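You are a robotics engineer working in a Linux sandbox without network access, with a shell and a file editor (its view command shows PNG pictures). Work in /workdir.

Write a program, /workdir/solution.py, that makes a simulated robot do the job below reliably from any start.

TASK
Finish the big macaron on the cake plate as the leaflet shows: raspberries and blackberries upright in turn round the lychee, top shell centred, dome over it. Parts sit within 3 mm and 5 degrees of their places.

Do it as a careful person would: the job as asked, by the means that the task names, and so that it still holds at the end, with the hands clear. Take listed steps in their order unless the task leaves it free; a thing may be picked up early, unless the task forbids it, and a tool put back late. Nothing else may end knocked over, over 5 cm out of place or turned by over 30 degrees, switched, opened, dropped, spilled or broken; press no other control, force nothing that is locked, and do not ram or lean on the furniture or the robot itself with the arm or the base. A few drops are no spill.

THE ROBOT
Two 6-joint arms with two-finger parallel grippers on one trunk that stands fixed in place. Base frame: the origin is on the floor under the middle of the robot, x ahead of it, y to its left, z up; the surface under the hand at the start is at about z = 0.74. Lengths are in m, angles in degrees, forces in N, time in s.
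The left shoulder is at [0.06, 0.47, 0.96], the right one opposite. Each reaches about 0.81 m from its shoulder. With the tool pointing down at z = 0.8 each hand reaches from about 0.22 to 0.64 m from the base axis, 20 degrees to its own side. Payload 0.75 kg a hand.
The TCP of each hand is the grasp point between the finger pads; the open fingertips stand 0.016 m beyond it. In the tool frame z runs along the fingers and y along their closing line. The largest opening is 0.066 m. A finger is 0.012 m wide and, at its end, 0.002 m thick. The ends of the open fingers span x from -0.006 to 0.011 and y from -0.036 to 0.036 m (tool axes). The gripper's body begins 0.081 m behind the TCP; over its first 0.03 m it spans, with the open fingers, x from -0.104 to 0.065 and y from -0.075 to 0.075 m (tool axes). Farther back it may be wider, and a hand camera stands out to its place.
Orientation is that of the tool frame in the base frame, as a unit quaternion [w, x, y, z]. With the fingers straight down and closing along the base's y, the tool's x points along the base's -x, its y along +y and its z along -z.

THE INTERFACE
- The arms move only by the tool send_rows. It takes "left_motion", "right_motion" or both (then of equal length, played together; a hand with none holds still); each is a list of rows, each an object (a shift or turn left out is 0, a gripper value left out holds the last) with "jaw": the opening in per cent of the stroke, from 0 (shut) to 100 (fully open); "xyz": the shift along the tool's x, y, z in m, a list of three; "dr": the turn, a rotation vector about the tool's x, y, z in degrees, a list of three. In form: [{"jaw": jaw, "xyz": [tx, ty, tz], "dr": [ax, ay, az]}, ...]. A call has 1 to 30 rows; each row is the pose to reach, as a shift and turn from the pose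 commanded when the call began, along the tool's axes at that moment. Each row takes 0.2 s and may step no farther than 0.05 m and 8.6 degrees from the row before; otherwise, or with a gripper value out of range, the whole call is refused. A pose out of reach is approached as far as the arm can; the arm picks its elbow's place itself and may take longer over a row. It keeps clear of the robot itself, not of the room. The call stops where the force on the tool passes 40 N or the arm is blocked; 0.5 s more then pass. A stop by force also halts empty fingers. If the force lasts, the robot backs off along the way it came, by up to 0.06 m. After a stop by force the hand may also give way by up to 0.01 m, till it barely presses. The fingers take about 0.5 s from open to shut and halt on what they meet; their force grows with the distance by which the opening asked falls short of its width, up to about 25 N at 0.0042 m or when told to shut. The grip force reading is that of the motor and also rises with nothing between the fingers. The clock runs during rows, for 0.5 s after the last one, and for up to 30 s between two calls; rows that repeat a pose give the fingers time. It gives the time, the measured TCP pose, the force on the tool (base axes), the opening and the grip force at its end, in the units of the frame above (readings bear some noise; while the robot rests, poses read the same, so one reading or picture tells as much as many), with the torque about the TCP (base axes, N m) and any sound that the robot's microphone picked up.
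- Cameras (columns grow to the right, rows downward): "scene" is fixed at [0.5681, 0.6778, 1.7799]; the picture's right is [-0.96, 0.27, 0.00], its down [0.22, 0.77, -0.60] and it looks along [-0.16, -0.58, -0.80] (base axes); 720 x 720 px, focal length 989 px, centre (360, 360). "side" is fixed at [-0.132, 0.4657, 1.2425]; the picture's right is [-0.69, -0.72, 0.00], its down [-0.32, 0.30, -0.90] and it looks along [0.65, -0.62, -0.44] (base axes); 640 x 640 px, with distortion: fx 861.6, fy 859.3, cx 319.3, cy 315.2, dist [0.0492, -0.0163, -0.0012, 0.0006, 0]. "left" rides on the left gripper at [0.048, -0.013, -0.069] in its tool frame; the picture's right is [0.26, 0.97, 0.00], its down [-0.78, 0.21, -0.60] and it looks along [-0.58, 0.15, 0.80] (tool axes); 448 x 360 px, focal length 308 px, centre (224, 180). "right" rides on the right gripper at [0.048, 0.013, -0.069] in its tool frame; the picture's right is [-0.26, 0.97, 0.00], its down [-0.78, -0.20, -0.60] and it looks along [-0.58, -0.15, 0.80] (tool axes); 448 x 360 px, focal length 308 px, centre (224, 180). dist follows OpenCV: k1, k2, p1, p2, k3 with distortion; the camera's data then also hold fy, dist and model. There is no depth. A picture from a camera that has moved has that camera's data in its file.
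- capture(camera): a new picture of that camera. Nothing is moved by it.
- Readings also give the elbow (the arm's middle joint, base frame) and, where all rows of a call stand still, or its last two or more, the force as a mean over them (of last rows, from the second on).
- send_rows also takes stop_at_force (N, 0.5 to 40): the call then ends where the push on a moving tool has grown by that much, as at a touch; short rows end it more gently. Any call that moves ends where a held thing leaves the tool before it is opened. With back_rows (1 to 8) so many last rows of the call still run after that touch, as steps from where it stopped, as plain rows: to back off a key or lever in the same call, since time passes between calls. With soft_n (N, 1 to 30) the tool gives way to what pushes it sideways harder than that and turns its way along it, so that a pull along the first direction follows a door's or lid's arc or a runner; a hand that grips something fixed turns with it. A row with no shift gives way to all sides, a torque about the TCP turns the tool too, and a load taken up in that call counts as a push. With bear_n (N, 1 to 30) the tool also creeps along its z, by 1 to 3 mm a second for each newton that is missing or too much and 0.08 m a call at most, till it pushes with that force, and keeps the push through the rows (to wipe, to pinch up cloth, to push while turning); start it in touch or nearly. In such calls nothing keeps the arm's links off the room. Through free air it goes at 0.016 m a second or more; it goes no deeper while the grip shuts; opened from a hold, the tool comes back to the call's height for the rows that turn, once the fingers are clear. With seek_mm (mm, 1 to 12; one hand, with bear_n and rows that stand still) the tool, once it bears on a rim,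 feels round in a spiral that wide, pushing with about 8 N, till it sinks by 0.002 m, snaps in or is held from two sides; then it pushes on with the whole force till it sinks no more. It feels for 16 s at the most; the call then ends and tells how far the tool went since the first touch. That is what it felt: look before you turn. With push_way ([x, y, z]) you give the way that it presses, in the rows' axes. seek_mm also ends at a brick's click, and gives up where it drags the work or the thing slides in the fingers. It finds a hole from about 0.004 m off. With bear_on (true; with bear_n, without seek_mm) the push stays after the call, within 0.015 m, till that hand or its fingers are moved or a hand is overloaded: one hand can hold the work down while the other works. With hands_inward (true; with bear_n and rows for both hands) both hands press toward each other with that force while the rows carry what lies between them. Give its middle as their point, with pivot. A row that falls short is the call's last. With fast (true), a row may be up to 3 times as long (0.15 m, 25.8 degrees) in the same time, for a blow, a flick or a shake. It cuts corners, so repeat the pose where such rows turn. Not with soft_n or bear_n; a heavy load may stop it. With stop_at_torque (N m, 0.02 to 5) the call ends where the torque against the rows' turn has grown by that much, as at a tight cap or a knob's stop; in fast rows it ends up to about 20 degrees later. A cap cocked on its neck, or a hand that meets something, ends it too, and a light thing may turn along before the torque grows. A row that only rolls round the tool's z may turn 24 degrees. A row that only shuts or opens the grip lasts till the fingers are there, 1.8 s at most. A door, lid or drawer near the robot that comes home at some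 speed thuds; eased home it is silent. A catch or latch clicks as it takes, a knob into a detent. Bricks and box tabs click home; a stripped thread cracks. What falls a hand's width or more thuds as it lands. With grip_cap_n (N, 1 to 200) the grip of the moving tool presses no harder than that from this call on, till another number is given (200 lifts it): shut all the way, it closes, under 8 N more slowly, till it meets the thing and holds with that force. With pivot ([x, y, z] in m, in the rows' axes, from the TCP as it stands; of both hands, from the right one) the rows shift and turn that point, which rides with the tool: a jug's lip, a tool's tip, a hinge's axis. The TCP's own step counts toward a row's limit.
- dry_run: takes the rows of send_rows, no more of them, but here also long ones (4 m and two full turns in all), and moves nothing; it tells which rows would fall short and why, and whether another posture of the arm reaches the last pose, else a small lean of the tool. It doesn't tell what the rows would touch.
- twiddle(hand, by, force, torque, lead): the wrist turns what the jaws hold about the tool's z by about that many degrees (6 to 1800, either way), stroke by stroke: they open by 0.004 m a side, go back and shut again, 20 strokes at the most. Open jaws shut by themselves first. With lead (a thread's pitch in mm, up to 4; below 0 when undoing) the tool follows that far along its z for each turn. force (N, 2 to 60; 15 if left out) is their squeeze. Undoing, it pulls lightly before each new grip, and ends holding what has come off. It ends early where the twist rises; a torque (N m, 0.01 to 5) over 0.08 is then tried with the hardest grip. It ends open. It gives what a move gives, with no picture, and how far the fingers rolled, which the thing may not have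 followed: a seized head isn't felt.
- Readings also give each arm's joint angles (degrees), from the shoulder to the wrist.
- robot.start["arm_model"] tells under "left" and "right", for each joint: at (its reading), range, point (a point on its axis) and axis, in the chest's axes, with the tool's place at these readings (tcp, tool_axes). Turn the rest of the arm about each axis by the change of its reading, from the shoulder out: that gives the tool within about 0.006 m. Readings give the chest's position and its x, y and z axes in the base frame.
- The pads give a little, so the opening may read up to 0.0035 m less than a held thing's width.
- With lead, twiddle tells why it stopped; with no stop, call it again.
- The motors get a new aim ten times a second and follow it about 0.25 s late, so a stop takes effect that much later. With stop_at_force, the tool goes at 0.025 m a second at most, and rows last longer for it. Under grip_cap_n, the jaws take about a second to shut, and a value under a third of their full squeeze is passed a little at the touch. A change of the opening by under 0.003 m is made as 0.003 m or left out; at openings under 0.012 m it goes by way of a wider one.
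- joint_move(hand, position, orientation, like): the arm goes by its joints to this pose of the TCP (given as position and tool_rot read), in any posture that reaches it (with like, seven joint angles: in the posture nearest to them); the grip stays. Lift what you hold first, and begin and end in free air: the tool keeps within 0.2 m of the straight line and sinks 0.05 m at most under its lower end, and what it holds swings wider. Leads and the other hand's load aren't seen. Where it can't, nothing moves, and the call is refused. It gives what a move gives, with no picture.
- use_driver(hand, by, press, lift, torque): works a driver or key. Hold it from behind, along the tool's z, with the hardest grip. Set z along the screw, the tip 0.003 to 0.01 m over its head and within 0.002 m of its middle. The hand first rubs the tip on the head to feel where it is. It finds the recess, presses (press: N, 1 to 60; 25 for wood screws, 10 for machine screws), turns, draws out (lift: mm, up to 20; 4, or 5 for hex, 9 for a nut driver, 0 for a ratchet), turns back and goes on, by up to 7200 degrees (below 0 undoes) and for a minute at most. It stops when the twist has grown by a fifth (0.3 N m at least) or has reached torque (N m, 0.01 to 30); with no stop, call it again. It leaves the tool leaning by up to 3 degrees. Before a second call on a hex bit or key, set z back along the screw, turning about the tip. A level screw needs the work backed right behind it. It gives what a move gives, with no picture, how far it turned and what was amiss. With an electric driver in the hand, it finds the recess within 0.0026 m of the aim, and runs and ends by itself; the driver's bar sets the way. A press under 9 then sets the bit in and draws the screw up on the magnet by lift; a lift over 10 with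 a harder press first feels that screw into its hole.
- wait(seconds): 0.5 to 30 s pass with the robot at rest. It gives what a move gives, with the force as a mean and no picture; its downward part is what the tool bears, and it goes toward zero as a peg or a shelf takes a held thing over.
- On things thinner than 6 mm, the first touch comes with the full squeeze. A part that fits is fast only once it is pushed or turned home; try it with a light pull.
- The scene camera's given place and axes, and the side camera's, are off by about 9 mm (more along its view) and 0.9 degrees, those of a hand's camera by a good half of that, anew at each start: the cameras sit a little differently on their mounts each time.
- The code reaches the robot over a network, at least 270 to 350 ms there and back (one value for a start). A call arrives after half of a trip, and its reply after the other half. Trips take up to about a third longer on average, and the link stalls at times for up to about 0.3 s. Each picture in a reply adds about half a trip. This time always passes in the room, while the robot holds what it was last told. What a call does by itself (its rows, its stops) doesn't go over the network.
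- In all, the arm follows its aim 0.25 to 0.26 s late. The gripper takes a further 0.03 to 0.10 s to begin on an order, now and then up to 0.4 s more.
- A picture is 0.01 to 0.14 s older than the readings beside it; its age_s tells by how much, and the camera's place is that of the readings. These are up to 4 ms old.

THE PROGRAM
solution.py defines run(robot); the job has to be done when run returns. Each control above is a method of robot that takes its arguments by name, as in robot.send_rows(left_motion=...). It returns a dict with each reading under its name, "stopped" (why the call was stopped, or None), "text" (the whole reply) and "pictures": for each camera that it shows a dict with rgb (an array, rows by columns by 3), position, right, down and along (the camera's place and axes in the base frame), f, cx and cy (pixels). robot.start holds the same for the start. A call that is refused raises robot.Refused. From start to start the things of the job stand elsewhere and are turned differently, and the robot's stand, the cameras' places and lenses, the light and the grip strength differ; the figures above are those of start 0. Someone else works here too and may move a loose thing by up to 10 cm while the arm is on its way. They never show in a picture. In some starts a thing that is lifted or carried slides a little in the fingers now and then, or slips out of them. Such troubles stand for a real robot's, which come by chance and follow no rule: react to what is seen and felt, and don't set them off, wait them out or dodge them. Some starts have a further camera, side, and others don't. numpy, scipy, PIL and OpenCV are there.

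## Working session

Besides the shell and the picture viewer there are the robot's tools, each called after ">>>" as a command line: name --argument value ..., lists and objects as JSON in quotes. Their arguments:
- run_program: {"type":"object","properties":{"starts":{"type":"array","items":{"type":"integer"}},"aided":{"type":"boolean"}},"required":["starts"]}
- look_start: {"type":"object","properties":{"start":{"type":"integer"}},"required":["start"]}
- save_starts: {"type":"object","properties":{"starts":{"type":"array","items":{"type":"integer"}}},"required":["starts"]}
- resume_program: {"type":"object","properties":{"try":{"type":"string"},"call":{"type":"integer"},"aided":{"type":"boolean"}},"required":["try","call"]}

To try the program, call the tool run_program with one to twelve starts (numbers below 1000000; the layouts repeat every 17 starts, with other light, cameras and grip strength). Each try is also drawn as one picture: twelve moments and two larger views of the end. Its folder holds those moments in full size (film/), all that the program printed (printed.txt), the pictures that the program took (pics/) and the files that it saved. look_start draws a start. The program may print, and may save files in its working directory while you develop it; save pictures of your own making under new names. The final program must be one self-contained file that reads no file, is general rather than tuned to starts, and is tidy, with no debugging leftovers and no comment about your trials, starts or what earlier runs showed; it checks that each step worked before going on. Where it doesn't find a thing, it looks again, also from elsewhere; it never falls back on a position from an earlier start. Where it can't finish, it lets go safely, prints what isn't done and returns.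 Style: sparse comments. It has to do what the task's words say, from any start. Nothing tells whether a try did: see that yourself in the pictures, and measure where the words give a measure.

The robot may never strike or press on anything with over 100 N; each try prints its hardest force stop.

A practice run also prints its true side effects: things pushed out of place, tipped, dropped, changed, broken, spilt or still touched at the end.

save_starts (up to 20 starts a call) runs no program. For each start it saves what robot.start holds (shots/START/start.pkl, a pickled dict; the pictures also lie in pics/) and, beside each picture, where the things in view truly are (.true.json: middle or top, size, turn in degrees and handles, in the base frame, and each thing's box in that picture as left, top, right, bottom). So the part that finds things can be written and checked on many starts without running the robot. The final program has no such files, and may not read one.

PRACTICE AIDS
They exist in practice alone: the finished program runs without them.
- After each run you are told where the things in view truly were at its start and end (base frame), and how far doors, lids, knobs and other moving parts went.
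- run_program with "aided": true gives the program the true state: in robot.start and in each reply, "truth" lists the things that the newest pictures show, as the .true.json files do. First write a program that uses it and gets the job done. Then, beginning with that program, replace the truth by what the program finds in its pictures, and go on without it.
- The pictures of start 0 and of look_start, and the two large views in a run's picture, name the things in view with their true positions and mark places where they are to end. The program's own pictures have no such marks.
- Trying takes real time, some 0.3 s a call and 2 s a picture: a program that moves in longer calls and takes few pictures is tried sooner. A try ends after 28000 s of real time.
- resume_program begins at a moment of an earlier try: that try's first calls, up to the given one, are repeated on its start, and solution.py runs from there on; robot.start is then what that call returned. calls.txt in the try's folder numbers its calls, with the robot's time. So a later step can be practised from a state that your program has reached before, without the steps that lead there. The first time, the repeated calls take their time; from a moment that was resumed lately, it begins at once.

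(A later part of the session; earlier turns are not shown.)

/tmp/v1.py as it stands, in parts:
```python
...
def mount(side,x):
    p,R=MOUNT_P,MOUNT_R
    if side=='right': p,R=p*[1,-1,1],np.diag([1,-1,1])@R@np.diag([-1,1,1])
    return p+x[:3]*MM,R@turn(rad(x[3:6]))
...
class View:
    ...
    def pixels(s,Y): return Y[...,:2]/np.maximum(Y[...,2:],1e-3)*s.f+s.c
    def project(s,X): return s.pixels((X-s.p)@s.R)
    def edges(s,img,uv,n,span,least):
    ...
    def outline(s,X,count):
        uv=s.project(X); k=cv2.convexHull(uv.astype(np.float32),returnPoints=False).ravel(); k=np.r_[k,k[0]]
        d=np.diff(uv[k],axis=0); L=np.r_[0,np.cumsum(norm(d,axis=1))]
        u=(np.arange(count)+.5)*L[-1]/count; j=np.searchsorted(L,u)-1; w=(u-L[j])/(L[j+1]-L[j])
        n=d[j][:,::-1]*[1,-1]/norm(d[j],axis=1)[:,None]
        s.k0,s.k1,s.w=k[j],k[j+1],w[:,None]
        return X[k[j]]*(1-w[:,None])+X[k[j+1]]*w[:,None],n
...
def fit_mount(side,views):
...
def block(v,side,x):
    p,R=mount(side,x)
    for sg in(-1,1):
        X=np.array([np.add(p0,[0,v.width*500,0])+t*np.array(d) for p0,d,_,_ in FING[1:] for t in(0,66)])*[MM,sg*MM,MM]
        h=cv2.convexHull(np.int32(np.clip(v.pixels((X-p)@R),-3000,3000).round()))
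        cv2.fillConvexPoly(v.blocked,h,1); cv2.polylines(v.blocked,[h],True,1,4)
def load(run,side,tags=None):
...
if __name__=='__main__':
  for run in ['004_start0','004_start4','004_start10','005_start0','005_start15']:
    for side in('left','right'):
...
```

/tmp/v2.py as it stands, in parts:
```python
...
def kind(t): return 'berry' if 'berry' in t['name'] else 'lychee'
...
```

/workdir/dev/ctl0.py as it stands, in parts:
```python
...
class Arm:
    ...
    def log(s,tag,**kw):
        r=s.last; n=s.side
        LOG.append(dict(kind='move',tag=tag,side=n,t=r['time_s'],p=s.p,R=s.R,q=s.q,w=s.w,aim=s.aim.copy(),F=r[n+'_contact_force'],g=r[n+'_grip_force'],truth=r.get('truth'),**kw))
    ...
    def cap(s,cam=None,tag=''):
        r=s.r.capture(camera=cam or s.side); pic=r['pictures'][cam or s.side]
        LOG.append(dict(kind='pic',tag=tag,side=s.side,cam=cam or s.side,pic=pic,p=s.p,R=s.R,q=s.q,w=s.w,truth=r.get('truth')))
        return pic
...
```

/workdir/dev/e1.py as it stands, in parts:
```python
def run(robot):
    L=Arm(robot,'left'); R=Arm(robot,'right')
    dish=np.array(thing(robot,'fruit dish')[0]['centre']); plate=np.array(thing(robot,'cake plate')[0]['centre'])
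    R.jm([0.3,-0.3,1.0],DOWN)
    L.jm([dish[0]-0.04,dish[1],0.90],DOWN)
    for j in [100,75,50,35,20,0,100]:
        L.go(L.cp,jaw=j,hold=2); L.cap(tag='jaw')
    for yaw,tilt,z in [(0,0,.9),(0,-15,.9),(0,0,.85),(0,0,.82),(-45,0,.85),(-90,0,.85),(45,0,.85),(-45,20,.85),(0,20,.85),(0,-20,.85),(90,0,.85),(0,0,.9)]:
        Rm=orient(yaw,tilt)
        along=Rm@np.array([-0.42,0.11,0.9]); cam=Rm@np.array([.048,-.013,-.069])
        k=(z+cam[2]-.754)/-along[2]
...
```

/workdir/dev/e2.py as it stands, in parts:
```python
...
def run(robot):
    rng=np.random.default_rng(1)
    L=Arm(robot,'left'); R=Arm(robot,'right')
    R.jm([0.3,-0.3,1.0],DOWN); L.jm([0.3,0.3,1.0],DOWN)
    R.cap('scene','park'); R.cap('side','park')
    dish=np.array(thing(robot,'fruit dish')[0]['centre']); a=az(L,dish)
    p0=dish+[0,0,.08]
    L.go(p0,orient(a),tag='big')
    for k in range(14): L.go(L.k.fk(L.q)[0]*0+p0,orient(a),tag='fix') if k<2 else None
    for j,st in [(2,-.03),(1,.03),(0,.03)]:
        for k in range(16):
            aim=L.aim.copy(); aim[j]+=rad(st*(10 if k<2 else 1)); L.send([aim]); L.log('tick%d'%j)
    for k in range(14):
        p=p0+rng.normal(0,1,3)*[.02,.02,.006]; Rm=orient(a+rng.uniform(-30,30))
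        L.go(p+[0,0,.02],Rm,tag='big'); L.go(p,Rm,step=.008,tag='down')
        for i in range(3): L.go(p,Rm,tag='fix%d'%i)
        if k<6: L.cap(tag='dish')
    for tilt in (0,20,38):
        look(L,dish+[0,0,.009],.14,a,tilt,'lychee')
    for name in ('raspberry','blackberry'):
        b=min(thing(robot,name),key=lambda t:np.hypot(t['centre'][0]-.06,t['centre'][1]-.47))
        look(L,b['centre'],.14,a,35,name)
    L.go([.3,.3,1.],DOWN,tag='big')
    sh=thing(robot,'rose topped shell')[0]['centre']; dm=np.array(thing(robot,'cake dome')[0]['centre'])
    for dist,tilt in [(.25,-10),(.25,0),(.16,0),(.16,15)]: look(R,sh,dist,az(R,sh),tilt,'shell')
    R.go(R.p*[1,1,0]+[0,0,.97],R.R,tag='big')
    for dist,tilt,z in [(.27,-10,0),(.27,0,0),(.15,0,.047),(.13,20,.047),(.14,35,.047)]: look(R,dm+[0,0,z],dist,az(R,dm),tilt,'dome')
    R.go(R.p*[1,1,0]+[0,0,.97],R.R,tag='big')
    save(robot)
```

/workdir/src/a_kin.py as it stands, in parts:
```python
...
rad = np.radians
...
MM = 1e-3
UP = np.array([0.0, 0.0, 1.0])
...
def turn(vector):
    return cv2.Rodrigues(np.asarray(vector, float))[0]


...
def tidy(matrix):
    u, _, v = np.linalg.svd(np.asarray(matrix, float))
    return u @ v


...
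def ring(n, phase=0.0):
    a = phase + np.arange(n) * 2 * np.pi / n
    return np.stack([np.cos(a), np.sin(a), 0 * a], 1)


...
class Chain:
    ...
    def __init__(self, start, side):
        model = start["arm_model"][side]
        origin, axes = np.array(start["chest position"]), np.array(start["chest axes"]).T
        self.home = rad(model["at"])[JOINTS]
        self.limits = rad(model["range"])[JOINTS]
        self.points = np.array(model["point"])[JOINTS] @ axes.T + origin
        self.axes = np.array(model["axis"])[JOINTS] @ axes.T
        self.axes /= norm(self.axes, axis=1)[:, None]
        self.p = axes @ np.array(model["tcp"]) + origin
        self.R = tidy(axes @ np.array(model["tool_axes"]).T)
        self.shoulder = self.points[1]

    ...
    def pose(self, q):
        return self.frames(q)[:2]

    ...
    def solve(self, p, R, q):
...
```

View /tmp/m.png

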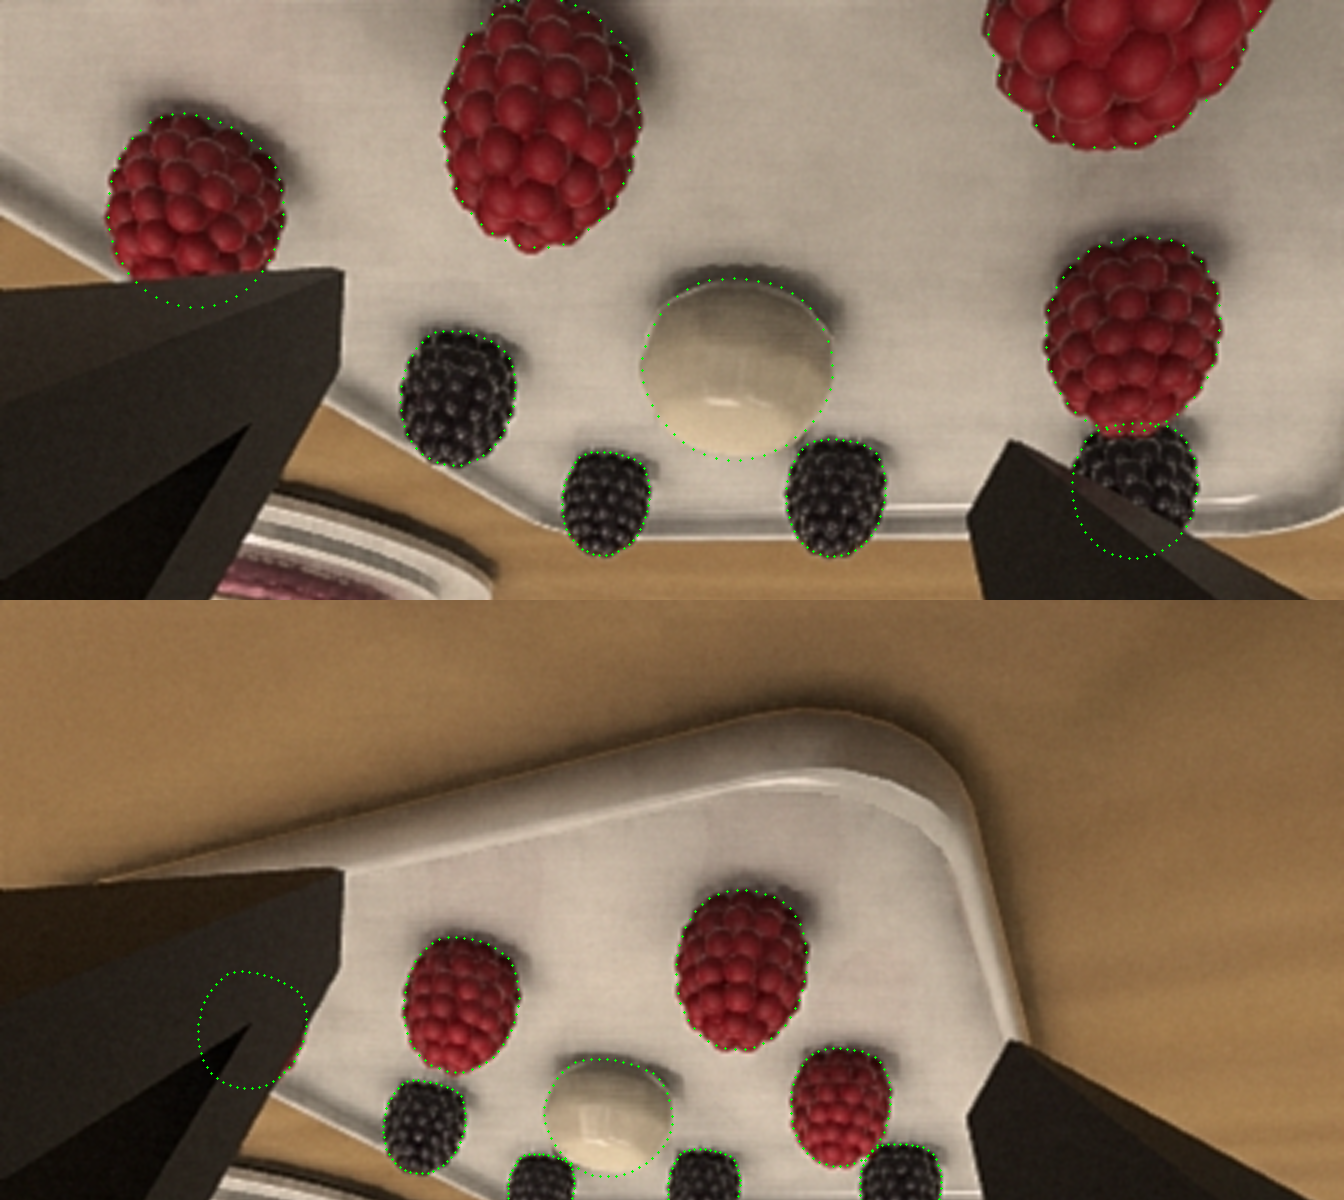

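```bash
cd /workdir; cat > /tmp/v3.py <<'E'
import sys; sys.path.insert(0,'/tmp')
from v1 import *
d,K,V=load('004_start0','right'); d2,K2,V2=load('005_start0','right')
z=lambda im,x,y,w,h,k:cv2.resize(im[y:y+h,x:x+w],None,fx=k,fy=k,interpolation=cv2.INTER_CUBIC)
a=np.hstack([z(V[8].rgb,0,0,448,300,2),z(V[13].rgb,0,0,448,300,2)])
b=np.hstack([z(V2[3].rgb,110,0,224,180,4),z(V2[8].rgb,170,50,112,90,8)])
cv2.imwrite('/tmp/m.png',np.vstack([a,b])[...,::-1])
E
python3 /tmp/v3.py
```

```text
(no output)
```

View /tmp/m.png

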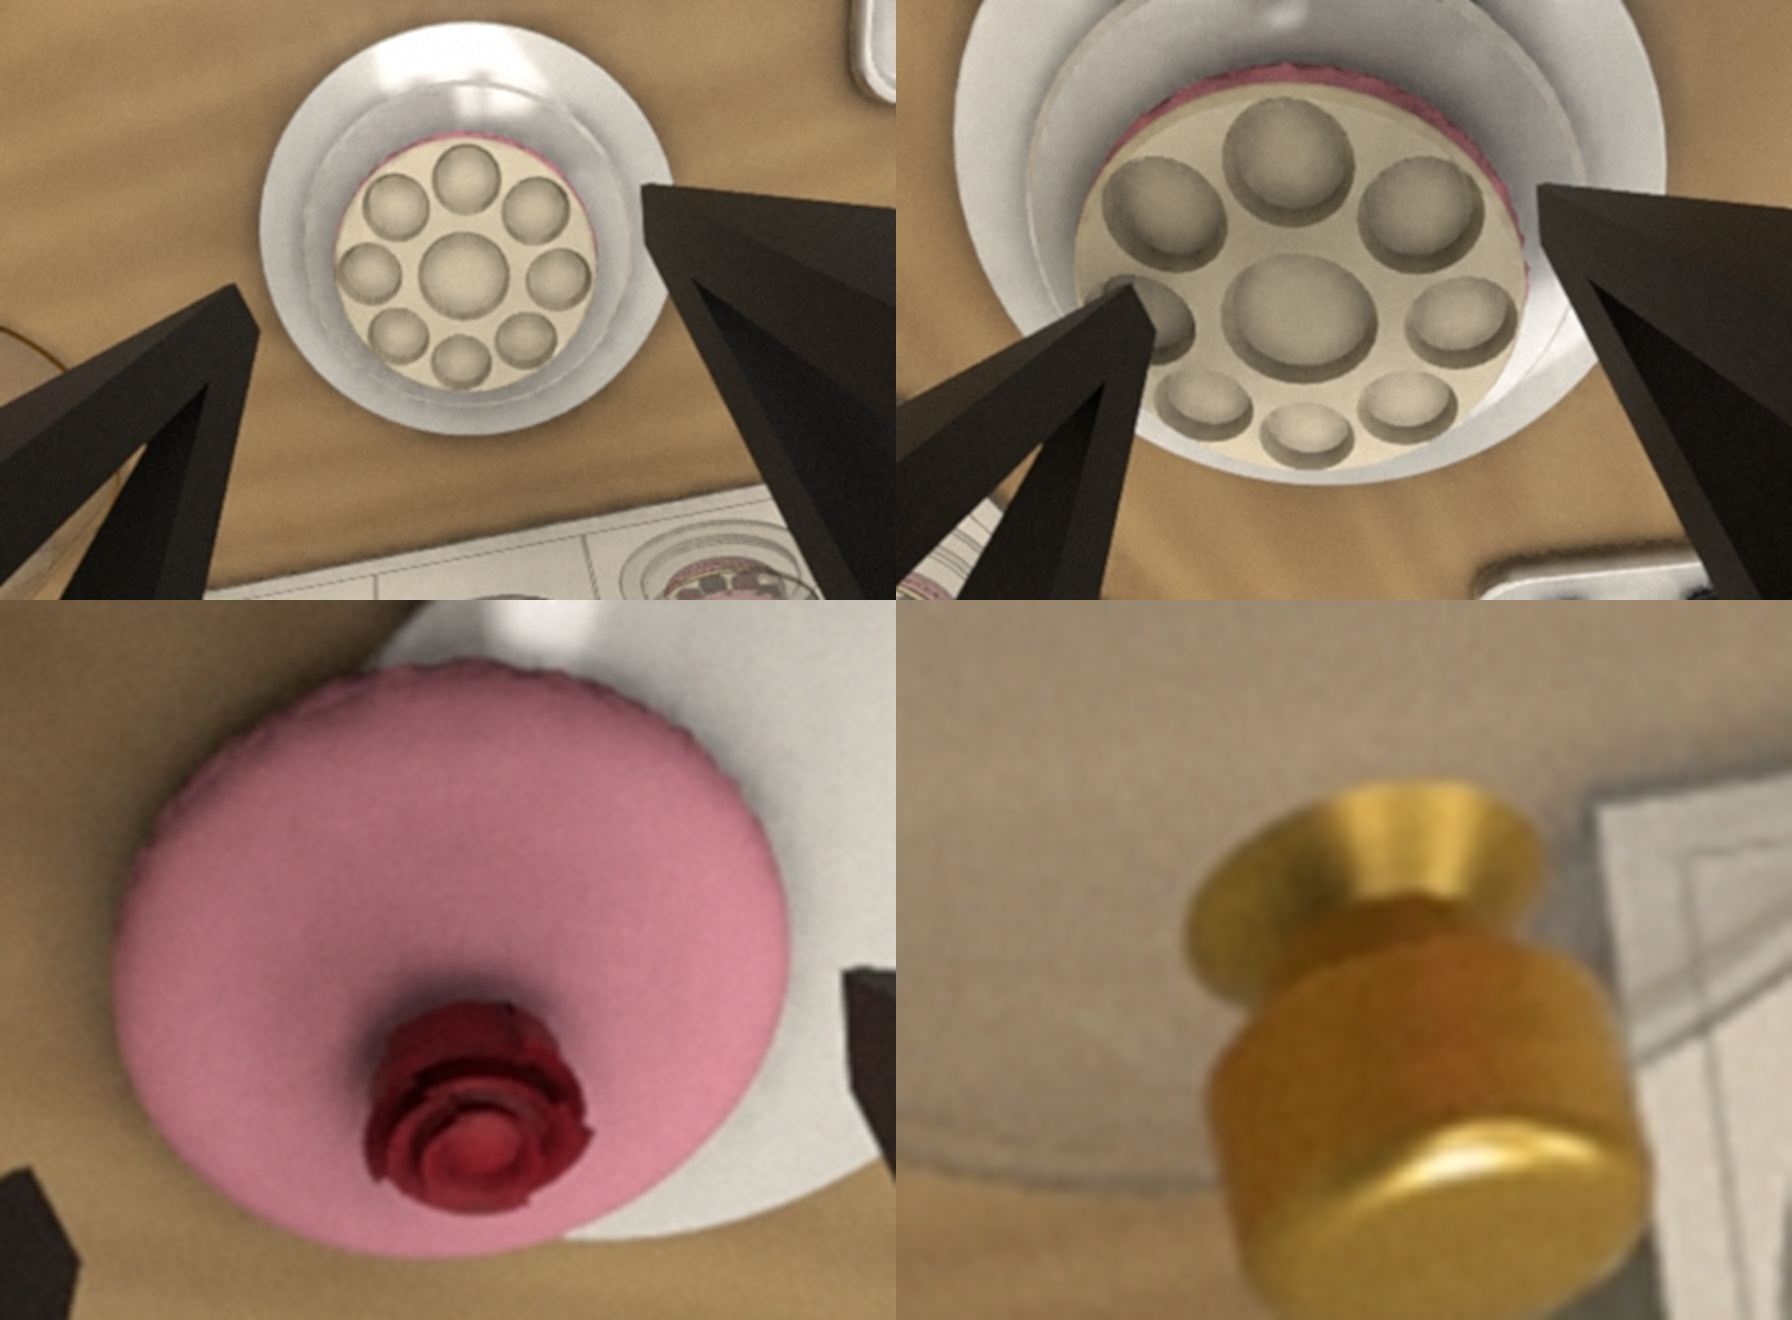

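```bash
cd /workdir; cat > /tmp/v4.py <<'E'
import sys; sys.path.insert(0,'/tmp')
from v1 import *
def lathe(prof,n=72):
    prof=np.array(prof,float); return (ring(n)[None]*prof[:,0,None,None]+UP*prof[:,1,None,None]).reshape(-1,3)*MM
def campose(K,side,q,x):
    p,R=K.pose(q+rad(x[:6])); mp,mR=mount(side,x[6:12]); return p+R@mp+x[12:15]*MM,R@mR
SD=np.array([.6,.7,.7,1.5,.8,3]+[.3,.3,.4,.15,.15,.15]+[.7,.7,.7])
P=dict(rimr=78,rimz=10,rim2=77,rimz2=7,creamr=44.5,creamz=30,pinkr=45,pinkz=24,ringr=32,wr=11.07,cr=15.65,
  s1=44.5,s2=45.3,s3=44,s4=39,s5=30,r1=10,r2=12.5,r3=13,r4=9,rz=15,rz3=29,k1=10.5,k2=9.5,kz=101,f1=10,fz=91,dr=66,dz=1,g2=65,g3=58,g4=45)
PS={k:2. for k in P}; names=list(P)
def feats(name,P,yaw):
    if name=='cake plate':
        W=[(c*P['ringr']*MM+lathe([[P['wr'],35]],24)) for c in ring(8,rad(yaw))]+[lathe([[P['cr'],35]],32)]
        return [('hull',lathe([[P['rimr'],P['rimz']],[P['rim2'],P['rimz2']]],120),lambda v:v.rg+v.gb,.06,96),
                ('hull',lathe([[P['creamr'],35],[P['creamr'],P['creamz']]],120),lambda v:-v.gb,.025,72)]+[('hull',w,lambda v:np.log(v.green),.04,24) for w in W]
    if name=='rose topped shell':
        return [('hull',lathe([[P['s1'],.5],[P['s2'],4],[P['s3'],8],[P['s4'],11.5],[P['s5'],14]]),lambda v:v.gb-v.rg,.06,72),
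                ('hull',lathe([[P['r1'],P['rz']],[P['r2'],22],[P['r3'],P['rz3']],[P['r4'],33]]),lambda v:-v.rg,.1,48)]
    if name=='cake dome':
        return [('hull',lathe([[P['f1'],P['fz']],[P['k1'],P['kz']],[P['k1'],114],[P['k2'],116]]),lambda v:-v.gb,.08,48)]
G=[]
for runs in [['004_start0','005_start0'],['004_start4'],['004_start10'],['005_start15']]:
    V=[]
    for run in runs:
        d,K,V1=load(run,'right'); V+=[v for v in V1 if v.tag!='jaw'][:12 if run!='004_start0' else 7]
    m=fit_mount('right',V)[0]
    for v in V: block(v,'right',m)
    T=[t for t in d['start']['truth'] if t['name'] in('cake plate','rose topped shell','cake dome') and (runs[-1][:3]=='005' or 'plate' in t['name'])]
    print(runs,[(t['name'],t['tilt'],t['foot_top_z']) for t in T])
    L=np.array([[*t['centre'][:2],t['foot_top_z'][0]] for t in T])
    G.append(dict(K=K,V=V,T=T,x0=np.r_[np.zeros(6),m,0,0,0],x=np.r_[np.zeros(6),m,0,0,0],L=L,L0=L.copy(),run=runs[0],D=np.zeros((len(V),3))))
for it,span in enumerate([30,24,16,10,6,4,3,3,3,3]):
    for g in G:
        g['obs']=[]; FT=[feats(t['name'],P,t['yaw']) for t in g['T']]
        for i,v in enumerate(g['V']):
            v.p,v.R=campose(g['K'],'right',v.q,g['x']); v.p=v.p+g['D'][i]*MM
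            for j,t in enumerate(g['T']):
                uv=v.project(g['L'][j]+[0,0,.02])
                if not(0<uv[0]<448 and -150<uv[1]<330) or (g['L'][j]-v.p)@v.R[:,2]<.08: continue
                for k,(mode,S,ch,least,cnt) in enumerate(FT[j]):
                    if span>10 and k>0 and 'plate' in t['name']: continue
                    X,n=v.outline(S+g['L'][j],cnt); e,ok,_=v.edges(ch(v),v.project(X),n,span,least)
                    if ok.sum()>cnt/3: g['obs'].append((i,j,k,v.k0[ok],v.k1[ok],v.w[ok],e[ok],n[ok]))
    fs=max(1,span/4); NP=len(names)
    def res(g,z):
        nt=len(g['T']); Pp=dict(zip(names,z[:NP])); x=z[NP:NP+15]; L=z[NP+15:NP+15+3*nt].reshape(nt,3)*MM; D=z[NP+15+3*nt:].reshape(-1,3)
        FT=[feats(t['name'],Pp,t['yaw']) for t in g['T']]
        C=[campose(g['K'],'right',v.q,x) for v in g['V']]; r=[]
        for i,j,k,k0,k1,w,e,n in g['obs']:
            s=FT[j][k][1]; X=s[k0]*(1-w)+s[k1]*w+L[j]
            r.append(((g['V'][i].pixels((X-C[i][0]-D[i]*MM)@C[i][1])-e)*n).sum(1))
        return np.r_[np.concatenate(r)/fs,(x-g['x0'])/SD,((L-g['L0'])/[.0003,.0003,.0001]).ravel(),D.ravel()/.25]
    p0=np.array([P[k] for k in names])
    if it==0: pinit=p0.copy()
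    sd=2 if span<10 else .01
    H=np.eye(NP)/sd**2; b=(p0-pinit)/sd**2; sol=[]
    for g in G:
        z=np.r_[p0,g['x'],g['L'].ravel()/MM,g['D'].ravel()]; r0=res(g,z); J=np.stack([(res(g,z+e*1e-4)-r0)/1e-4 for e in np.eye(len(z))],1)
        w=1/(1+r0**2); w[-(len(z)-NP):]=1; A=J.T@(J*w[:,None]); gg=J.T@(w*r0); Ai=np.linalg.inv(A[NP:,NP:])
        H+=A[:NP,:NP]-A[:NP,NP:]@Ai@A[NP:,:NP]; b+=gg[:NP]-A[:NP,NP:]@Ai@gg[NP:]; sol.append((z,Ai,A,gg)); g['med']=np.median(abs(r0))*fs
    dp=-np.linalg.solve(H,b); P=dict(zip(names,p0+dp))
    for g,(z,Ai,A,gg) in zip(G,sol):
        nt=len(g['T']); z=z[NP:]-Ai@(gg[NP:]+A[NP:,:NP]@dp); g['x']=z[:15]; g['L']=z[15:15+3*nt].reshape(nt,3)*MM; g['D']=z[15+3*nt:].reshape(-1,3)
    print(np.array([g['med'] for g in G]))
print({k:(round(float(v),2),round(float(s),1)) for (k,v),s in zip(P.items(),np.sqrt(np.diag(np.linalg.inv(H))))})
for g in G: print(g['run'],g['x'][:6],g['x'][6:]-g['x0'][6:],g['D'].std(0),(g['L']-g['L0']).ravel()*1e3)
g=G[0]; ims=[]
for i in (1,5,10,12,13,15):
    v=g['V'][i]; v.p,v.R=campose(g['K'],'right',v.q,g['x']); v.p+=g['D'][i]*MM; im=cv2.resize(v.rgb,None,fx=2,fy=2,interpolation=cv2.INTER_CUBIC)
    for j,t in enumerate(g['T']):
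      F=feats(t['name'],P,t['yaw'])
      if 'dome' in t['name']: F.append((0,lathe([[66,0]]),0,0,60))
      for f in F:
        if (g['L'][j]-v.p)@v.R[:,2]<.08: continue
        X,n=v.outline(f[1]+g['L'][j],f[4])
        for u in (v.project(X)+.5)*2-.5: cv2.circle(im,tuple(np.int32(u.round())),1,(0,255,0),-1)
    ims.append(im[:480,150:750])
cv2.imwrite('/tmp/m.png',np.vstack([np.hstack(ims[:3]),np.hstack(ims[3:])])[...,::-1])
E
time python3 /tmp/v4.py
```

```text
['004_start0', '005_start0'] [('cake plate', 0, [0.74, 0.775]), ('rose topped shell', 0, [0.744, 0.777]), ('cake dome', 0, [0.74, 0.856])]
['004_start4'] [('cake plate', 0, [0.74, 0.775])]
['004_start10'] [('cake plate', 0, [0.74, 0.775])]
['005_start15'] [('cake plate', 0, [0.74, 0.775]), ('rose topped shell', 0, [0.74, 0.773]), ('cake dome', 0, [0.74, 0.856])]
[4.02 4.55 4.25 6.02]
[0.93 0.49 0.66 2.28]
[0.69 0.52 0.52 1.34]
[0.58 0.64 0.79 0.98]
[0.38 0.34 0.39 0.77]
[0.28 0.25 0.24 0.35]
[0.25 0.23 0.22 0.27]
[0.25 0.22 0.21 0.26]
[0.25 0.22 0.21 0.26]
[0.25 0.22 0.21 0.26]
{'rimr': (78.07, 0.1), 'rimz': (10.23, 0.1), 'rim2': (77.93, 0.1), 'rimz2': (5.15, 0.1), 'creamr': (44.42, 0.0), 'creamz': (30.8, 0.1), 'pinkr': (45.0, 2.0), 'pinkz': (24.0, 2.0), 'ringr': (32.07, 0.0), 'wr': (11.14, 0.0), 'cr': (15.72, 0.0), 's1': (45.6, 0.1), 's2': (46.0, 0.1), 's3': (45.03, 0.1), 's4': (39.0, 2.0), 's5': (30.0, 2.0), 'r1': (11.9, 0.3), 'r2': (13.14, 0.1), 'r3': (13.8, 0.1), 'r4': (9.24, 0.3), 'rz': (16.98, 0.6), 'rz3': (27.92, 0.3), 'k1': (11.47, 0.0), 'k2': (10.19, 0.2), 'kz': (104.59, 1.2), 'f1': (10.46, 0.1), 'fz': (92.19, 0.2), 'dr': (66.0, 2.0), 'dz': (1.0, 2.0), 'g2': (65.0, 2.0), 'g3': (58.0, 2.0), 'g4': (45.0, 2.0)}
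004_start0 [-0.81 -0.35  0.41  2.3  -0.63  4.19] [ 0.2  -0.06 -0.59 -0.05  0.17  0.17 -1.53 -0.95  0.76] [0.12 0.08 0.13] [ 0.24  0.12  0.03  0.13 -0.   -0.04 -0.09  0.06 -0.01]
004_start4 [ 0.04  0.   -0.35  0.71  0.25 -4.39] [-0.01 -0.14 -0.72  0.05  0.1   0.09  0.98 -0.8   0.15] [0.15 0.15 0.15] [-0.18  0.15 -0.  ]
004_start10 [ 0.33 -0.37  0.68 -1.04 -1.06 -1.34] [ 0.53  0.14 -0.71 -0.12 -0.04 -0.03  0.17 -0.12 -0.71] [0.16 0.26 0.17] [-0.03  0.02  0.01]
005_start15 [-0.92  0.22 -0.57  2.4   1.32  1.05] [-0.15 -0.25  0.44  0.2   0.03  0.07  0.78 -1.2  -0.69] [0.13 0.13 0.11] [ 0.09 -0.27 -0.02 -0.01  0.53  0.03 -0.22 -0.04  0.  ]
real	0m12.266s
user	0m16.493s
sys	0m0.283s
```

View /tmp/m.png

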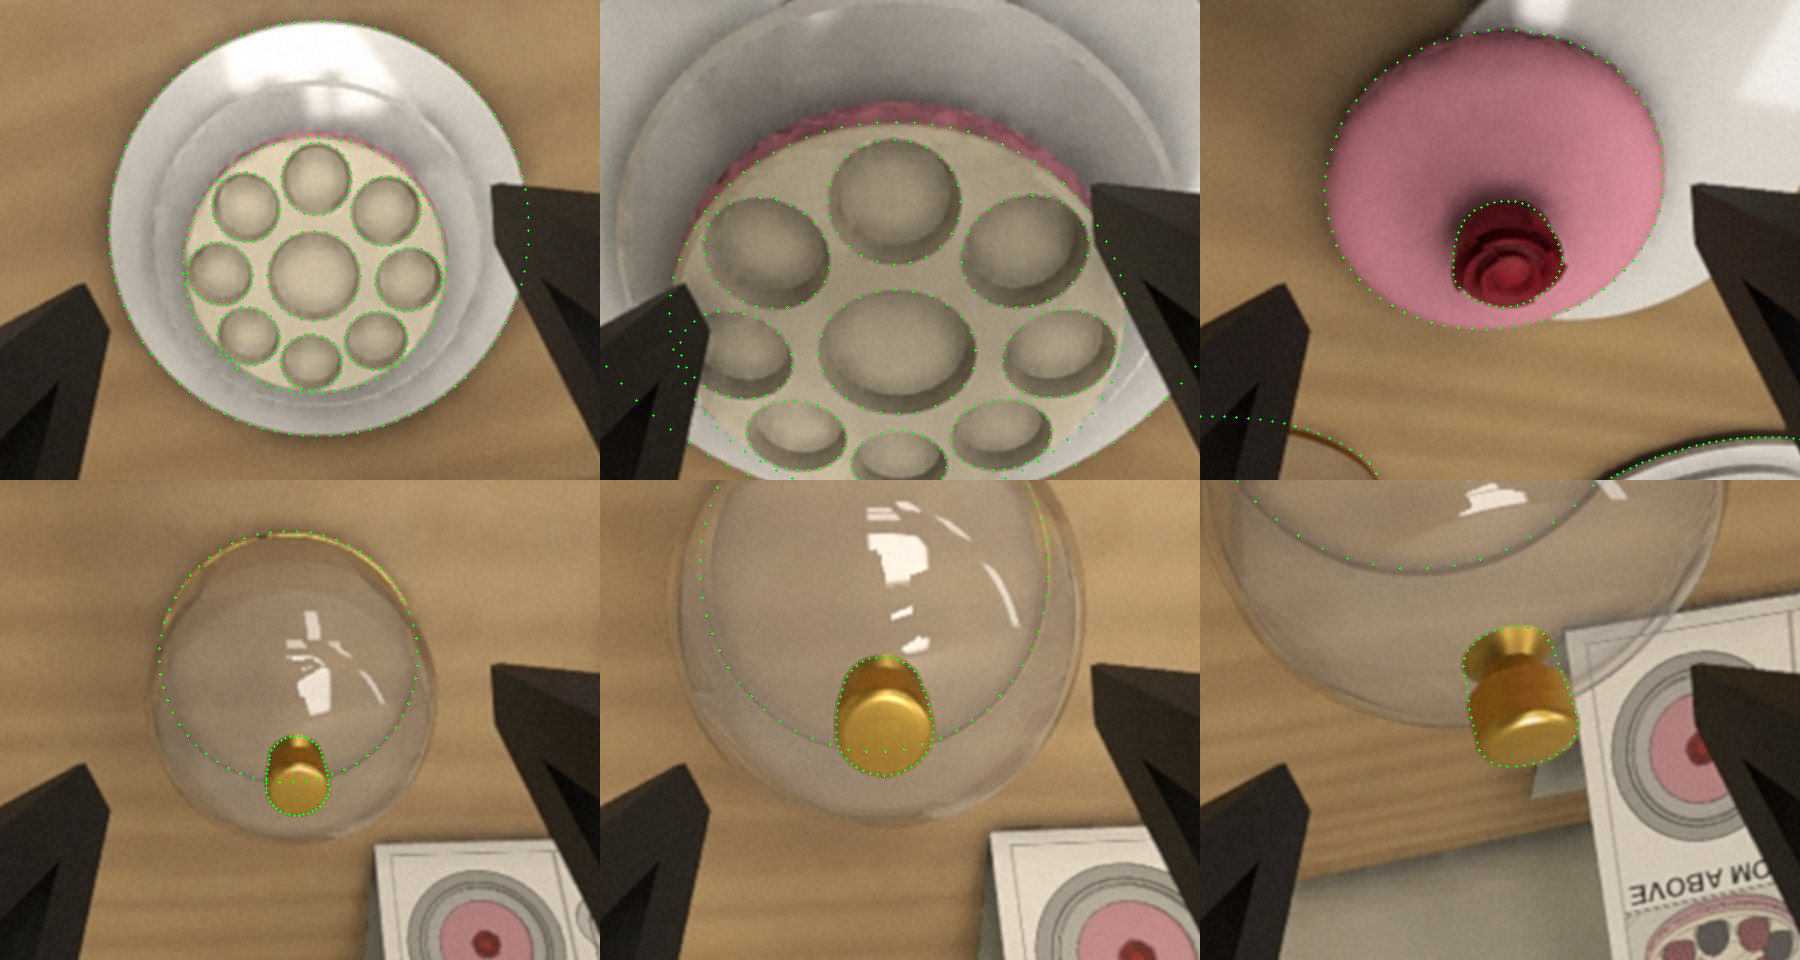

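```bash
cd /workdir; cat > src/b_things.py <<'E'
TABLE = 0.740
DISH_FLOOR = TABLE + 0.004
CREAM_TOP = TABLE + 0.035
WELL_FLOOR = TABLE + 0.030
WELL_RING = 0.03205


def lathe(profile, n=48):
    """Surface points of a round thing from (radius, height) pairs in mm."""
    profile = np.array(profile, float)
    return (ring(n) * profile[:, :1, None] + UP * profile[:, 1:, None]).reshape(-1, 3) * MM


def ramp(value, low, high):
    return np.clip((value - low) / (high - low), 0, 1)


class Outline:
    """A convex outline, the picture channel that rises across it, and the least rise."""

    def __init__(self, points, channel, rise, count):
        self.points, self.channel, self.rise, self.count = points, channel, rise, count


class Kind:
    """A sort of part: its size, the height of its coloured middle and how it looks."""

    def __init__(self, name, radius, height, middle, blob, colour, outlines):
        self.name, self.radius, self.height, self.middle = name, radius, height, middle
        self.blob, self.colour, self.outlines = blob, colour, outlines


BERRY_SHAPE = lathe([(6.7, 0.4), (7.9, 2), (8.6, 3.6), (9.0, 5), (9.3, 8), (9.14, 10.8), (8.65, 13.3),
                     (7.85, 15.5), (6.75, 17.4), (5.4, 18.9), (3.8, 20.1), (1.5, 20.9)], 32)
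LYCHEE_SHAPE = lathe([(10.3, 0.4), (11.8, 2.3), (12.7, 4.2), (13.3, 6), (13.7, 9.5), (13.4, 11.6),
                      (12.5, 13.8), (11.0, 16), (9.1, 18), (7.5, 19)], 32)
SHELL_SHAPE = lathe([(45.5, 0.5), (45.9, 4), (45, 8), (39, 11.5), (30, 14)], 72)
ROSE_SHAPE = lathe([(11.9, 17), (13.15, 22), (13.8, 28), (9.2, 33)])
KNOB_SHAPE = lathe([(10.45, 92.2), (11.45, 103), (11.45, 114), (10.2, 116)])
WELLS = ring(8) * WELL_RING

RASPBERRY = Kind("raspberry", 0.0095, 0.021, 0.010, 0.0095, lambda v: ramp(v.rg, 0.4, 0.7),
                 [Outline(BERRY_SHAPE, "green", 0.13, 48)])
BLACKBERRY = Kind("blackberry", 0.0095, 0.021, 0.010, 0.0095,
                  lambda v: ramp(v.green, 0.75, 0.5) * ramp(v.rg, 0.3, 0.12) * ramp(v.gb, -0.08, -0.2),
                  [Outline(BERRY_SHAPE, "green", 0.13, 48)])
LYCHEE = Kind("lychee", 0.0137, 0.019, 0.010, 0.0137,
              lambda v: ramp(v.gb, -0.31, -0.22) * ramp(v.rg, -0.05, -0.11) * ramp(v.green, 0.6, 0.9),
              [Outline(LYCHEE_SHAPE, "cool", 0.022, 48)])
SHELL = Kind("top shell", 0.046, 0.033, 0.008, 0.046, lambda v: ramp(v.rg - v.gb, 0.33, 0.5),
             [Outline(SHELL_SHAPE, "unpink", 0.06, 72), Outline(ROSE_SHAPE, "unred", 0.1, 40)])
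DOME = Kind("dome", 0.066, 0.116, 0.107, 0.012, lambda v: ramp(v.gb, 0.12, 0.35),
            [Outline(KNOB_SHAPE, "cool", 0.08, 48)])
PLATE = Kind("cake plate", 0.078, 0.035, 0.012, 0.078, lambda v: ramp(v.gb, -0.07, -0.16) * ramp(v.green, 0.4, 0.6),
             [Outline(lathe([(78.05, 10.2), (77.9, 5.1)], 120), "warm", 0.06, 96)])
CREAM_EDGE = Outline(lathe([(44.4, 35), (44.4, 30.8)], 96), "cool", 0.025, 64)
WELL_EDGES = ([Outline(lathe([(11.1, 35)], 32) + well, "light", 0.04, 20) for well in WELLS]
              + [Outline(lathe([(15.7, 35)], 32), "light", 0.04, 28)])


E
cat > src/c_vision.py <<'E'
def wood_colour(rgb):
    """Share and colour of the table top in a picture; it serves as the white balance."""
    pixels = cv2.blur(rgb.astype(np.float32), (5, 5))[::3, ::3].reshape(-1, 3) + 5
    rg, gb = np.log(pixels[:, 0] / pixels[:, 1]), np.log(pixels[:, 1] / pixels[:, 2])
    wood = (rg > 0.05) & (rg < 0.36) & (gb > 0.18) & (gb < 0.6) & (rg + gb > 0.36) & (pixels[:, 0] > 70)
    return wood.mean(), np.median(pixels[wood] if wood.any() else pixels, axis=0)


class Match:
    """A fitted pose; seen is the share of the outline in view, support the share of that on edges."""

    def __init__(self, p, R, seen, support):
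        self.p, self.R, self.seen, self.support = p, R, seen, support


class View:
    """One picture, with colours relative to the table top, and the pose of its camera."""

    def __init__(self, picture, wood):
        rgb = cv2.GaussianBlur((picture["rgb"].astype(np.float32) + 5) / np.float32(wood), (0, 0), 0.6)
        self.red, self.green, blue = cv2.split(rgb)
        self.rg, self.gb = np.log(self.red / self.green), np.log(self.green / blue)
        self.channels = {"green": self.green, "light": np.log(self.green), "cool": -self.gb,
                         "warm": self.rg + self.gb, "unpink": self.gb - self.rg, "unred": -self.rg,
                         "finger": np.minimum(self.red, 0.75)}
        self.f = picture["f"]
        self.centre = np.array([picture["cx"], picture["cy"]]) - 0.5
        self.p = np.array(picture["position"], float)
        self.R = tidy(np.array([picture["right"], picture["down"], picture["along"]]).T)
        self.hidden = np.zeros(self.red.shape, np.uint8)

    def pixels(self, local):
        return local[..., :2] / np.maximum(local[..., 2:], 1e-3) * self.f + self.centre

    def project(self, points):
        return self.pixels((points - self.p) @ self.R)

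    def scale(self, point):
        return self.f / max((point - self.p) @ self.R[:, 2], 1e-3)

    def slide(self, point, z):
        """Where the line of sight through a point meets the height z."""
        return self.p + (point - self.p) * (z - self.p[2]) / (point[2] - self.p[2])

    def sample(self, image, uv, outside=0.0):
        return map_coordinates(image, [uv[..., 1], uv[..., 0]], order=1, cval=outside, output=np.float32)

    def shows(self, points):
        return self.sample(self.hidden, self.project(points), 1) < 0.01

    def hide(self, points, margin=2):
        hull = cv2.convexHull(np.int32(np.clip(self.project(points), -3000, 3000).round()))
        cv2.fillConvexPoly(self.hidden, hull, 1)
        cv2.polylines(self.hidden, [hull], True, 1, 2 * margin)

    def from_above(self, image, centre, half, z, step):
        """The picture laid on a level plane: rows run along y, columns along x."""
        line = np.arange(-half, half + step / 2, step)
        grid = np.stack(np.broadcast_arrays(centre[0] + line, centre[1] + line[:, None], z), -1)
        uv = self.project(grid).astype(np.float32)
        valid = cv2.remap(np.float32(self.hidden == 0), uv, None, cv2.INTER_LINEAR)
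        return cv2.remap(np.float32(image), uv, None, cv2.INTER_LINEAR) * valid, valid, grid

    def contour(self, points, count):
        """Evenly spaced points on the silhouette, with their outward normals in the picture."""
        uv = self.project(points)
        hull = cv2.convexHull(np.float32(uv), returnPoints=False).ravel()
        hull = np.r_[hull, hull[0]]
        sides = np.diff(uv[hull], axis=0)
        lengths = np.maximum(norm(sides, axis=1), 1e-9)
        ends = np.cumsum(lengths)
        along = (np.arange(count) + 0.5) * ends[-1] / count
        k = np.searchsorted(ends, along)
        left = ((ends[k] - along) / lengths[k])[:, None]
        return points[hull[k]] * left + points[hull[k + 1]] * (1 - left), sides[k, ::-1] * [1, -1] / lengths[k, None]

    def edges(self, channel, uv, normals, span, rise):
        """The steepest rise within span pixels along each normal, and whether there is one."""
        steps = np.arange(-span - 1, span + 1.01, 0.25)
        lines = uv[:, None] + steps[:, None] * normals[:, None]
        values = self.sample(self.channels[channel], lines, np.nan)
        values[self.sample(self.hidden, lines, 1) > 0.5] = np.nan
        slope = values[:, 8:] - values[:, :-8]
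        best = np.nan_to_num(slope, nan=-9).argmax(1)
        k, rows = np.clip(best, 1, slope.shape[1] - 2), np.arange(len(uv))
        before, peak, after = slope[rows, k - 1], slope[rows, k], slope[rows, k + 1]
        found = (k == best) & (peak > rise) & np.isfinite(before + after)
        shift = np.where(found, 0.125 * (before - after) / np.minimum(before - 2 * peak + after, -1e-9), 0)
        return uv + (steps[4:-4][k] + shift)[:, None] * normals, found, np.isfinite(slope[:, slope.shape[1] // 2])

    def fit(self, outlines, p, R=np.eye(3), reach=0.004, rise=0.0, lean=0.0, spin=0.0):
        """Fits outlines to the edges, starting within reach of p.

        rise (m), lean and spin (degrees) tell how far the height, tilt and yaw may change.
        """
        loose = np.maximum([0.02, 0.02, rise, rad(lean), rad(lean), rad(spin)], 1e-6)
        moved = np.zeros(6)
        span = max(reach * self.scale(p), 2.5)
        for last in range(8, -1, -1):
            if self.scale(p) > self.f / 0.03 or not np.isfinite(p).all():
                return Match(p, R, 0.0, 0.0)
            parts = []
            for outline in outlines:
                points, normals = self.contour(outline.points @ R.T + p, outline.count)
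                parts.append((points, normals) + self.edges(outline.channel, self.project(points), normals,
                                                            np.ceil(span), outline.rise))
            points, normals, edges, found, visible = (np.concatenate(column) for column in zip(*parts))
            miss = ((edges - self.project(points)) * normals).sum(1)
            if last == 0 or found.sum() < 6:
                break
            local = (points - self.p) @ self.R
            pull = np.c_[normals, -(normals * local[:, :2]).sum(1) / local[:, 2]] * self.f / local[:, 2:] @ self.R.T
            J = np.c_[pull, np.cross(points - p, pull)]
            step, width = np.zeros(6), max(0.7, span / 4)
            for soft in (3, 1.5, 1, 1):
                weighted = J.T * (found / (1 + ((miss - J @ step) / (soft * width)) ** 2) / width ** 2)
                step = np.linalg.solve(weighted @ J + np.diag(loose ** -2), weighted @ miss - moved / loose ** 2)
            p, R, moved = p + step[:3], turn(step[3:]) @ R, moved + step
            if span <= 2.5 and norm(step[:3]) < 0.1 * MM and norm(step[3:]) < rad(0.2):
                break
            span = max(2.5, span * 0.55)
        close = found & (np.abs(miss) < max(1.0, 0.55 * MM * self.scale(p)))
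        return Match(p, R, visible.mean(), close.sum() / max(visible.sum(), 1))

    def coloured(self, kind, p):
        """How much of the middle of a thing standing at p has its colour."""
        spots = np.vstack([ring(12) * kind.blob * share for share in (0.25, 0.55)]) + p + UP * kind.middle
        spots = spots[self.shows(spots)]
        return float(self.sample(kind.colour(self), self.project(spots)).mean()) if len(spots) > 3 else 0.0

    def blobs(self, kind, centre, half, z, most=8):
        """Places where a patch of the thing's colour and size stands out, the clearest first."""
        step = kind.blob / 8
        colour, valid, grid = self.from_above(kind.colour(self), centre, half + 2 * kind.blob, z + kind.middle, step)
        inner, outer = (cv2.GaussianBlur(colour, (0, 0), s) / (cv2.GaussianBlur(valid, (0, 0), s) + 0.1)
                        for s in (4.5, 10))
        score = inner - outer
        peaks = (score == cv2.dilate(score, np.ones((11, 11)))) & (score > 0.07)
        peaks &= norm(grid[..., :2] - centre[:2], axis=-1) < half
        return [at(point, z) for point in grid[peaks][np.argsort(-score[peaks])][:most]]

    def find(self, kind, centre, half, z, rise=0.003, most=8):
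        """The things of one kind that stand within half of centre, at about the height z."""
        found = []
        for p in self.blobs(kind, centre, half, z, most):
            match = self.fit(kind.outlines[:1], p, reach=0.3 * kind.blob + MM, rise=rise)
            if (match.seen > 0.4 and match.support > 0.55 and self.coloured(kind, match.p) > 0.4
                    and abs(match.p[2] - z) < 4 * rise + MM and all(gap(match.p, m.p) > kind.blob for m in found)):
                found.append(match)
        return found


E
cat > /tmp/t.py <<'E'
import pickle,time,json
for f in ('a_kin','b_things','c_vision'): exec(open(f'/workdir/src/{f}.py').read())
np.set_printoptions(precision=3,suppress=True,linewidth=200)
names={'raspberry':RASPBERRY,'blackberry':BLACKBERRY,'peeled lychee':LYCHEE,'rose topped shell':SHELL,'cake dome':DOME,'cake plate':PLATE}
import glob
for s in range(17):
    st=pickle.load(open(f'/workdir/shots/{s}/start.pkl','rb'))
    T={(t['name'],tuple(t['centre'])):t for f in glob.glob(f'/workdir/shots/{s}/pics/*.true.json') for t in json.load(open(f))['things']}.values()
    pic=st['pictures']['scene']; v=View(pic,wood_colour(pic['rgb'])[1]); line=f'{s}: '; t0=time.time()
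    for n,k in names.items():
        z=DISH_FLOOR if k.radius<.02 else TABLE
        F=v.find(k,np.array([.45,-.05]),.55,z,rise=.002 if k.radius<.02 else .004,most=40 if k.radius<.02 else 10)
        tr=[t for t in T if t['name']==n]; good=[m for m in F if any(gap(m.p,t['centre'])<.045 for t in tr)]
        line+=f"{k.name[:5]} {len(good)}/{len(tr)} "+''.join(f'[FP {m.p[:2]} {m.support:.2f}]' for m in F if m not in good)+(' %.2f '%min(m.support for m in good) if good else '')+'| '
    print(line,'%.1fs'%(time.time()-t0))
E
python3 /tmp/t.py
```

```text
0: raspb 4/4  1.00 | black 4/4 [FP [ 0.255 -0.454] 0.60][FP [ 0.286 -0.19 ] 0.56] 1.00 | lyche 1/1  0.96 | top s 1/1  1.00 | dome 1/1  0.98 | cake  1/1  0.91 |  0.5s
1: raspb 4/4  1.00 | black 4/4  1.00 | lyche 0/1 | top s 1/1  0.90 | dome 0/1 | cake  1/1  1.00 |  0.5s
2: raspb 4/4  0.96 | black 4/4  1.00 | lyche 1/1  1.00 | top s 0/1 | dome 0/1 | cake  0/1 |  0.5s
3: raspb 4/4  1.00 | black 4/4 [FP [0.378 0.25 ] 0.65] 1.00 | lyche 0/1 | top s 1/1  1.00 | dome 1/1  0.90 | cake  1/1  0.67 |  0.5s
4: raspb 4/4  1.00 | black 4/4 [FP [ 0.738 -0.079] 0.58] 1.00 | lyche 1/1 [FP [ 0.819 -0.37 ] 0.88] 1.00 | top s 1/1  1.00 | dome 1/1  0.83 | cake  1/1  0.80 |  0.5s
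5: raspb 4/4  0.94 | black 4/4  0.98 | lyche 1/1 [FP [ 0.322 -0.149] 0.56][FP [0.881 0.106] 0.60] 0.96 | top s 1/1  0.96 | dome 1/1  0.94 | cake  1/1  0.98 |  0.6s
6: raspb 4/4  1.00 | black 4/4 [FP [ 0.297 -0.473] 0.58] 0.98 | lyche 1/1  1.00 | top s 1/1  0.58 | dome 1/1  0.90 | cake  1/1  0.68 |  0.5s
7: raspb 4/4  1.00 | black 4/4  0.79 | lyche 1/1 [FP [ 0.87  -0.034] 0.57][FP [ 0.456 -0.128] 0.56] 0.98 | top s 1/1  1.00 | dome 0/1 | cake  1/1  1.00 |  0.5s
8: raspb 4/4  0.77 | black 4/4  1.00 | lyche 1/1  0.77 | top s 1/1  1.00 | dome 1/1  0.94 | cake  1/1  1.00 |  0.5s
9: raspb 4/4  1.00 | black 4/4  1.00 | lyche 1/1  1.00 | top s 1/1  0.79 | dome 1/1  0.56 | cake  1/1  0.99 |  0.5s
10: raspb 4/4  1.00 | black 4/4  1.00 | lyche 1/1 [FP [ 0.44  -0.102] 0.56][FP [ 0.966 -0.218] 0.58] 1.00 | top s 1/1  0.85 | dome 0/1 | cake  1/1  1.00 |  0.5s
11: raspb 4/4 [FP [ 0.968 -0.227] 0.67] 1.00 | black 4/4  1.00 | lyche 1/1 [FP [ 0.888 -0.375] 0.62] 1.00 | top s 0/1 | dome 1/1  0.83 | cake  0/1 |  0.5s
12: raspb 4/4  1.00 | black 4/4  1.00 | lyche 1/1 [FP [ 0.41  -0.529] 0.62] 1.00 | top s 1/1  1.00 | dome 1/1  0.90 | cake  1/1  0.79 |  0.5s
13: raspb 4/4  1.00 | black 4/4 [FP [0.479 0.4  ] 0.62][FP [0.78  0.392] 0.62] 1.00 | lyche 1/1 [FP [ 0.622 -0.239] 0.77] 1.00 | top s 1/1  1.00 | dome 0/1 | cake  1/1  1.00 |  0.5s
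14: raspb 4/4  0.98 | black 4/4  1.00 | lyche 1/1 [FP [ 0.385 -0.484] 0.60][FP [0.389 0.017] 0.58][FP [ 0.605 -0.371] 0.60] 0.92 | top s 1/1  0.76 | dome 0/1 | cake  1/1  1.00 |  0.5s
15: raspb 4/4  1.00 | black 4/4 [FP [0.239 0.143] 0.73][FP [ 0.239 -0.313] 0.62] 1.00 | lyche 1/1  0.73 | top s 1/1  1.00 | dome 1/1  0.96 | cake  1/1  0.98 |  0.5s
16: raspb 2/4 [FP [0.382 0.038] 1.00][FP [0.41 0.14] 0.71] 0.69 | black 2/4 [FP [0.429 0.048] 1.00][FP [0.477 0.058] 1.00] 0.73 | lyche 0/1 [FP [ 0.4   -0.289] 0.62]| top s 0/1 | dome 1/1  0.88 | cake  0/1 |  0.5s
```

```bash
cd /workdir; cat > /tmp/t2.py <<'E'
import pickle,time,json,itertools
for f in ('a_kin','b_things','c_vision'): exec(open(f'/workdir/src/{f}.py').read())
boxes=[((-22,22),(-75,75),(-111,-81)),((-125,-70),(-24,24),(-135,-81)),((42,68),(0,26),(-96,-66)),((-30,30),(-35,35),(-200,-111))]
ims=[]
for s,side in [(0,'left'),(2,'right'),(3,'right'),(6,'left'),(8,'left'),(10,'right'),(4,'right'),(14,'left')]:
    st=pickle.load(open(f'/workdir/shots/{s}/start.pkl','rb')); pic=st['pictures']['scene']; v=View(pic,[1,1,1])
    p=np.array(st[side+'_position']); q=st[side+'_tool_rot']; R=Rotation.from_quat([*q[1:],q[0]]).as_matrix()
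    im=(np.clip((pic['rgb']/255.)**.6,0,1)*255).astype(np.uint8); sg=-1 if side=='left' else 1
    c=v.project(p+R@[-.02,0,-.08]); h=v.scale(p)*.14; k=450/(2*h)
    im=cv2.warpAffine(im,np.array([[k,0,225-k*c[0]],[0,k,225-k*c[1]]]),(450,450),flags=cv2.INTER_CUBIC)
    P=lambda X:tuple(np.int32((v.project(p+R@(np.array(X)*[1,sg,1]*MM))-c)*k+225))
    for b,col in zip(boxes,[(255,0,0),(0,255,0),(255,255,0),(0,255,255)]):
        for a in itertools.product(*b):
            for j in range(3):
                e=list(a); e[j]=b[j][0]; cv2.line(im,P(a),P(e),col,1)
    for y in(-33,33): cv2.circle(im,P([3,y,16]),3,(255,0,255),-1)
    ims.append(im)
cv2.imwrite('/tmp/m.png',np.vstack([np.hstack(ims[:4]),np.hstack(ims[4:])])[...,::-1])
E
python3 /tmp/t2.py
```

```text
(no output)
```

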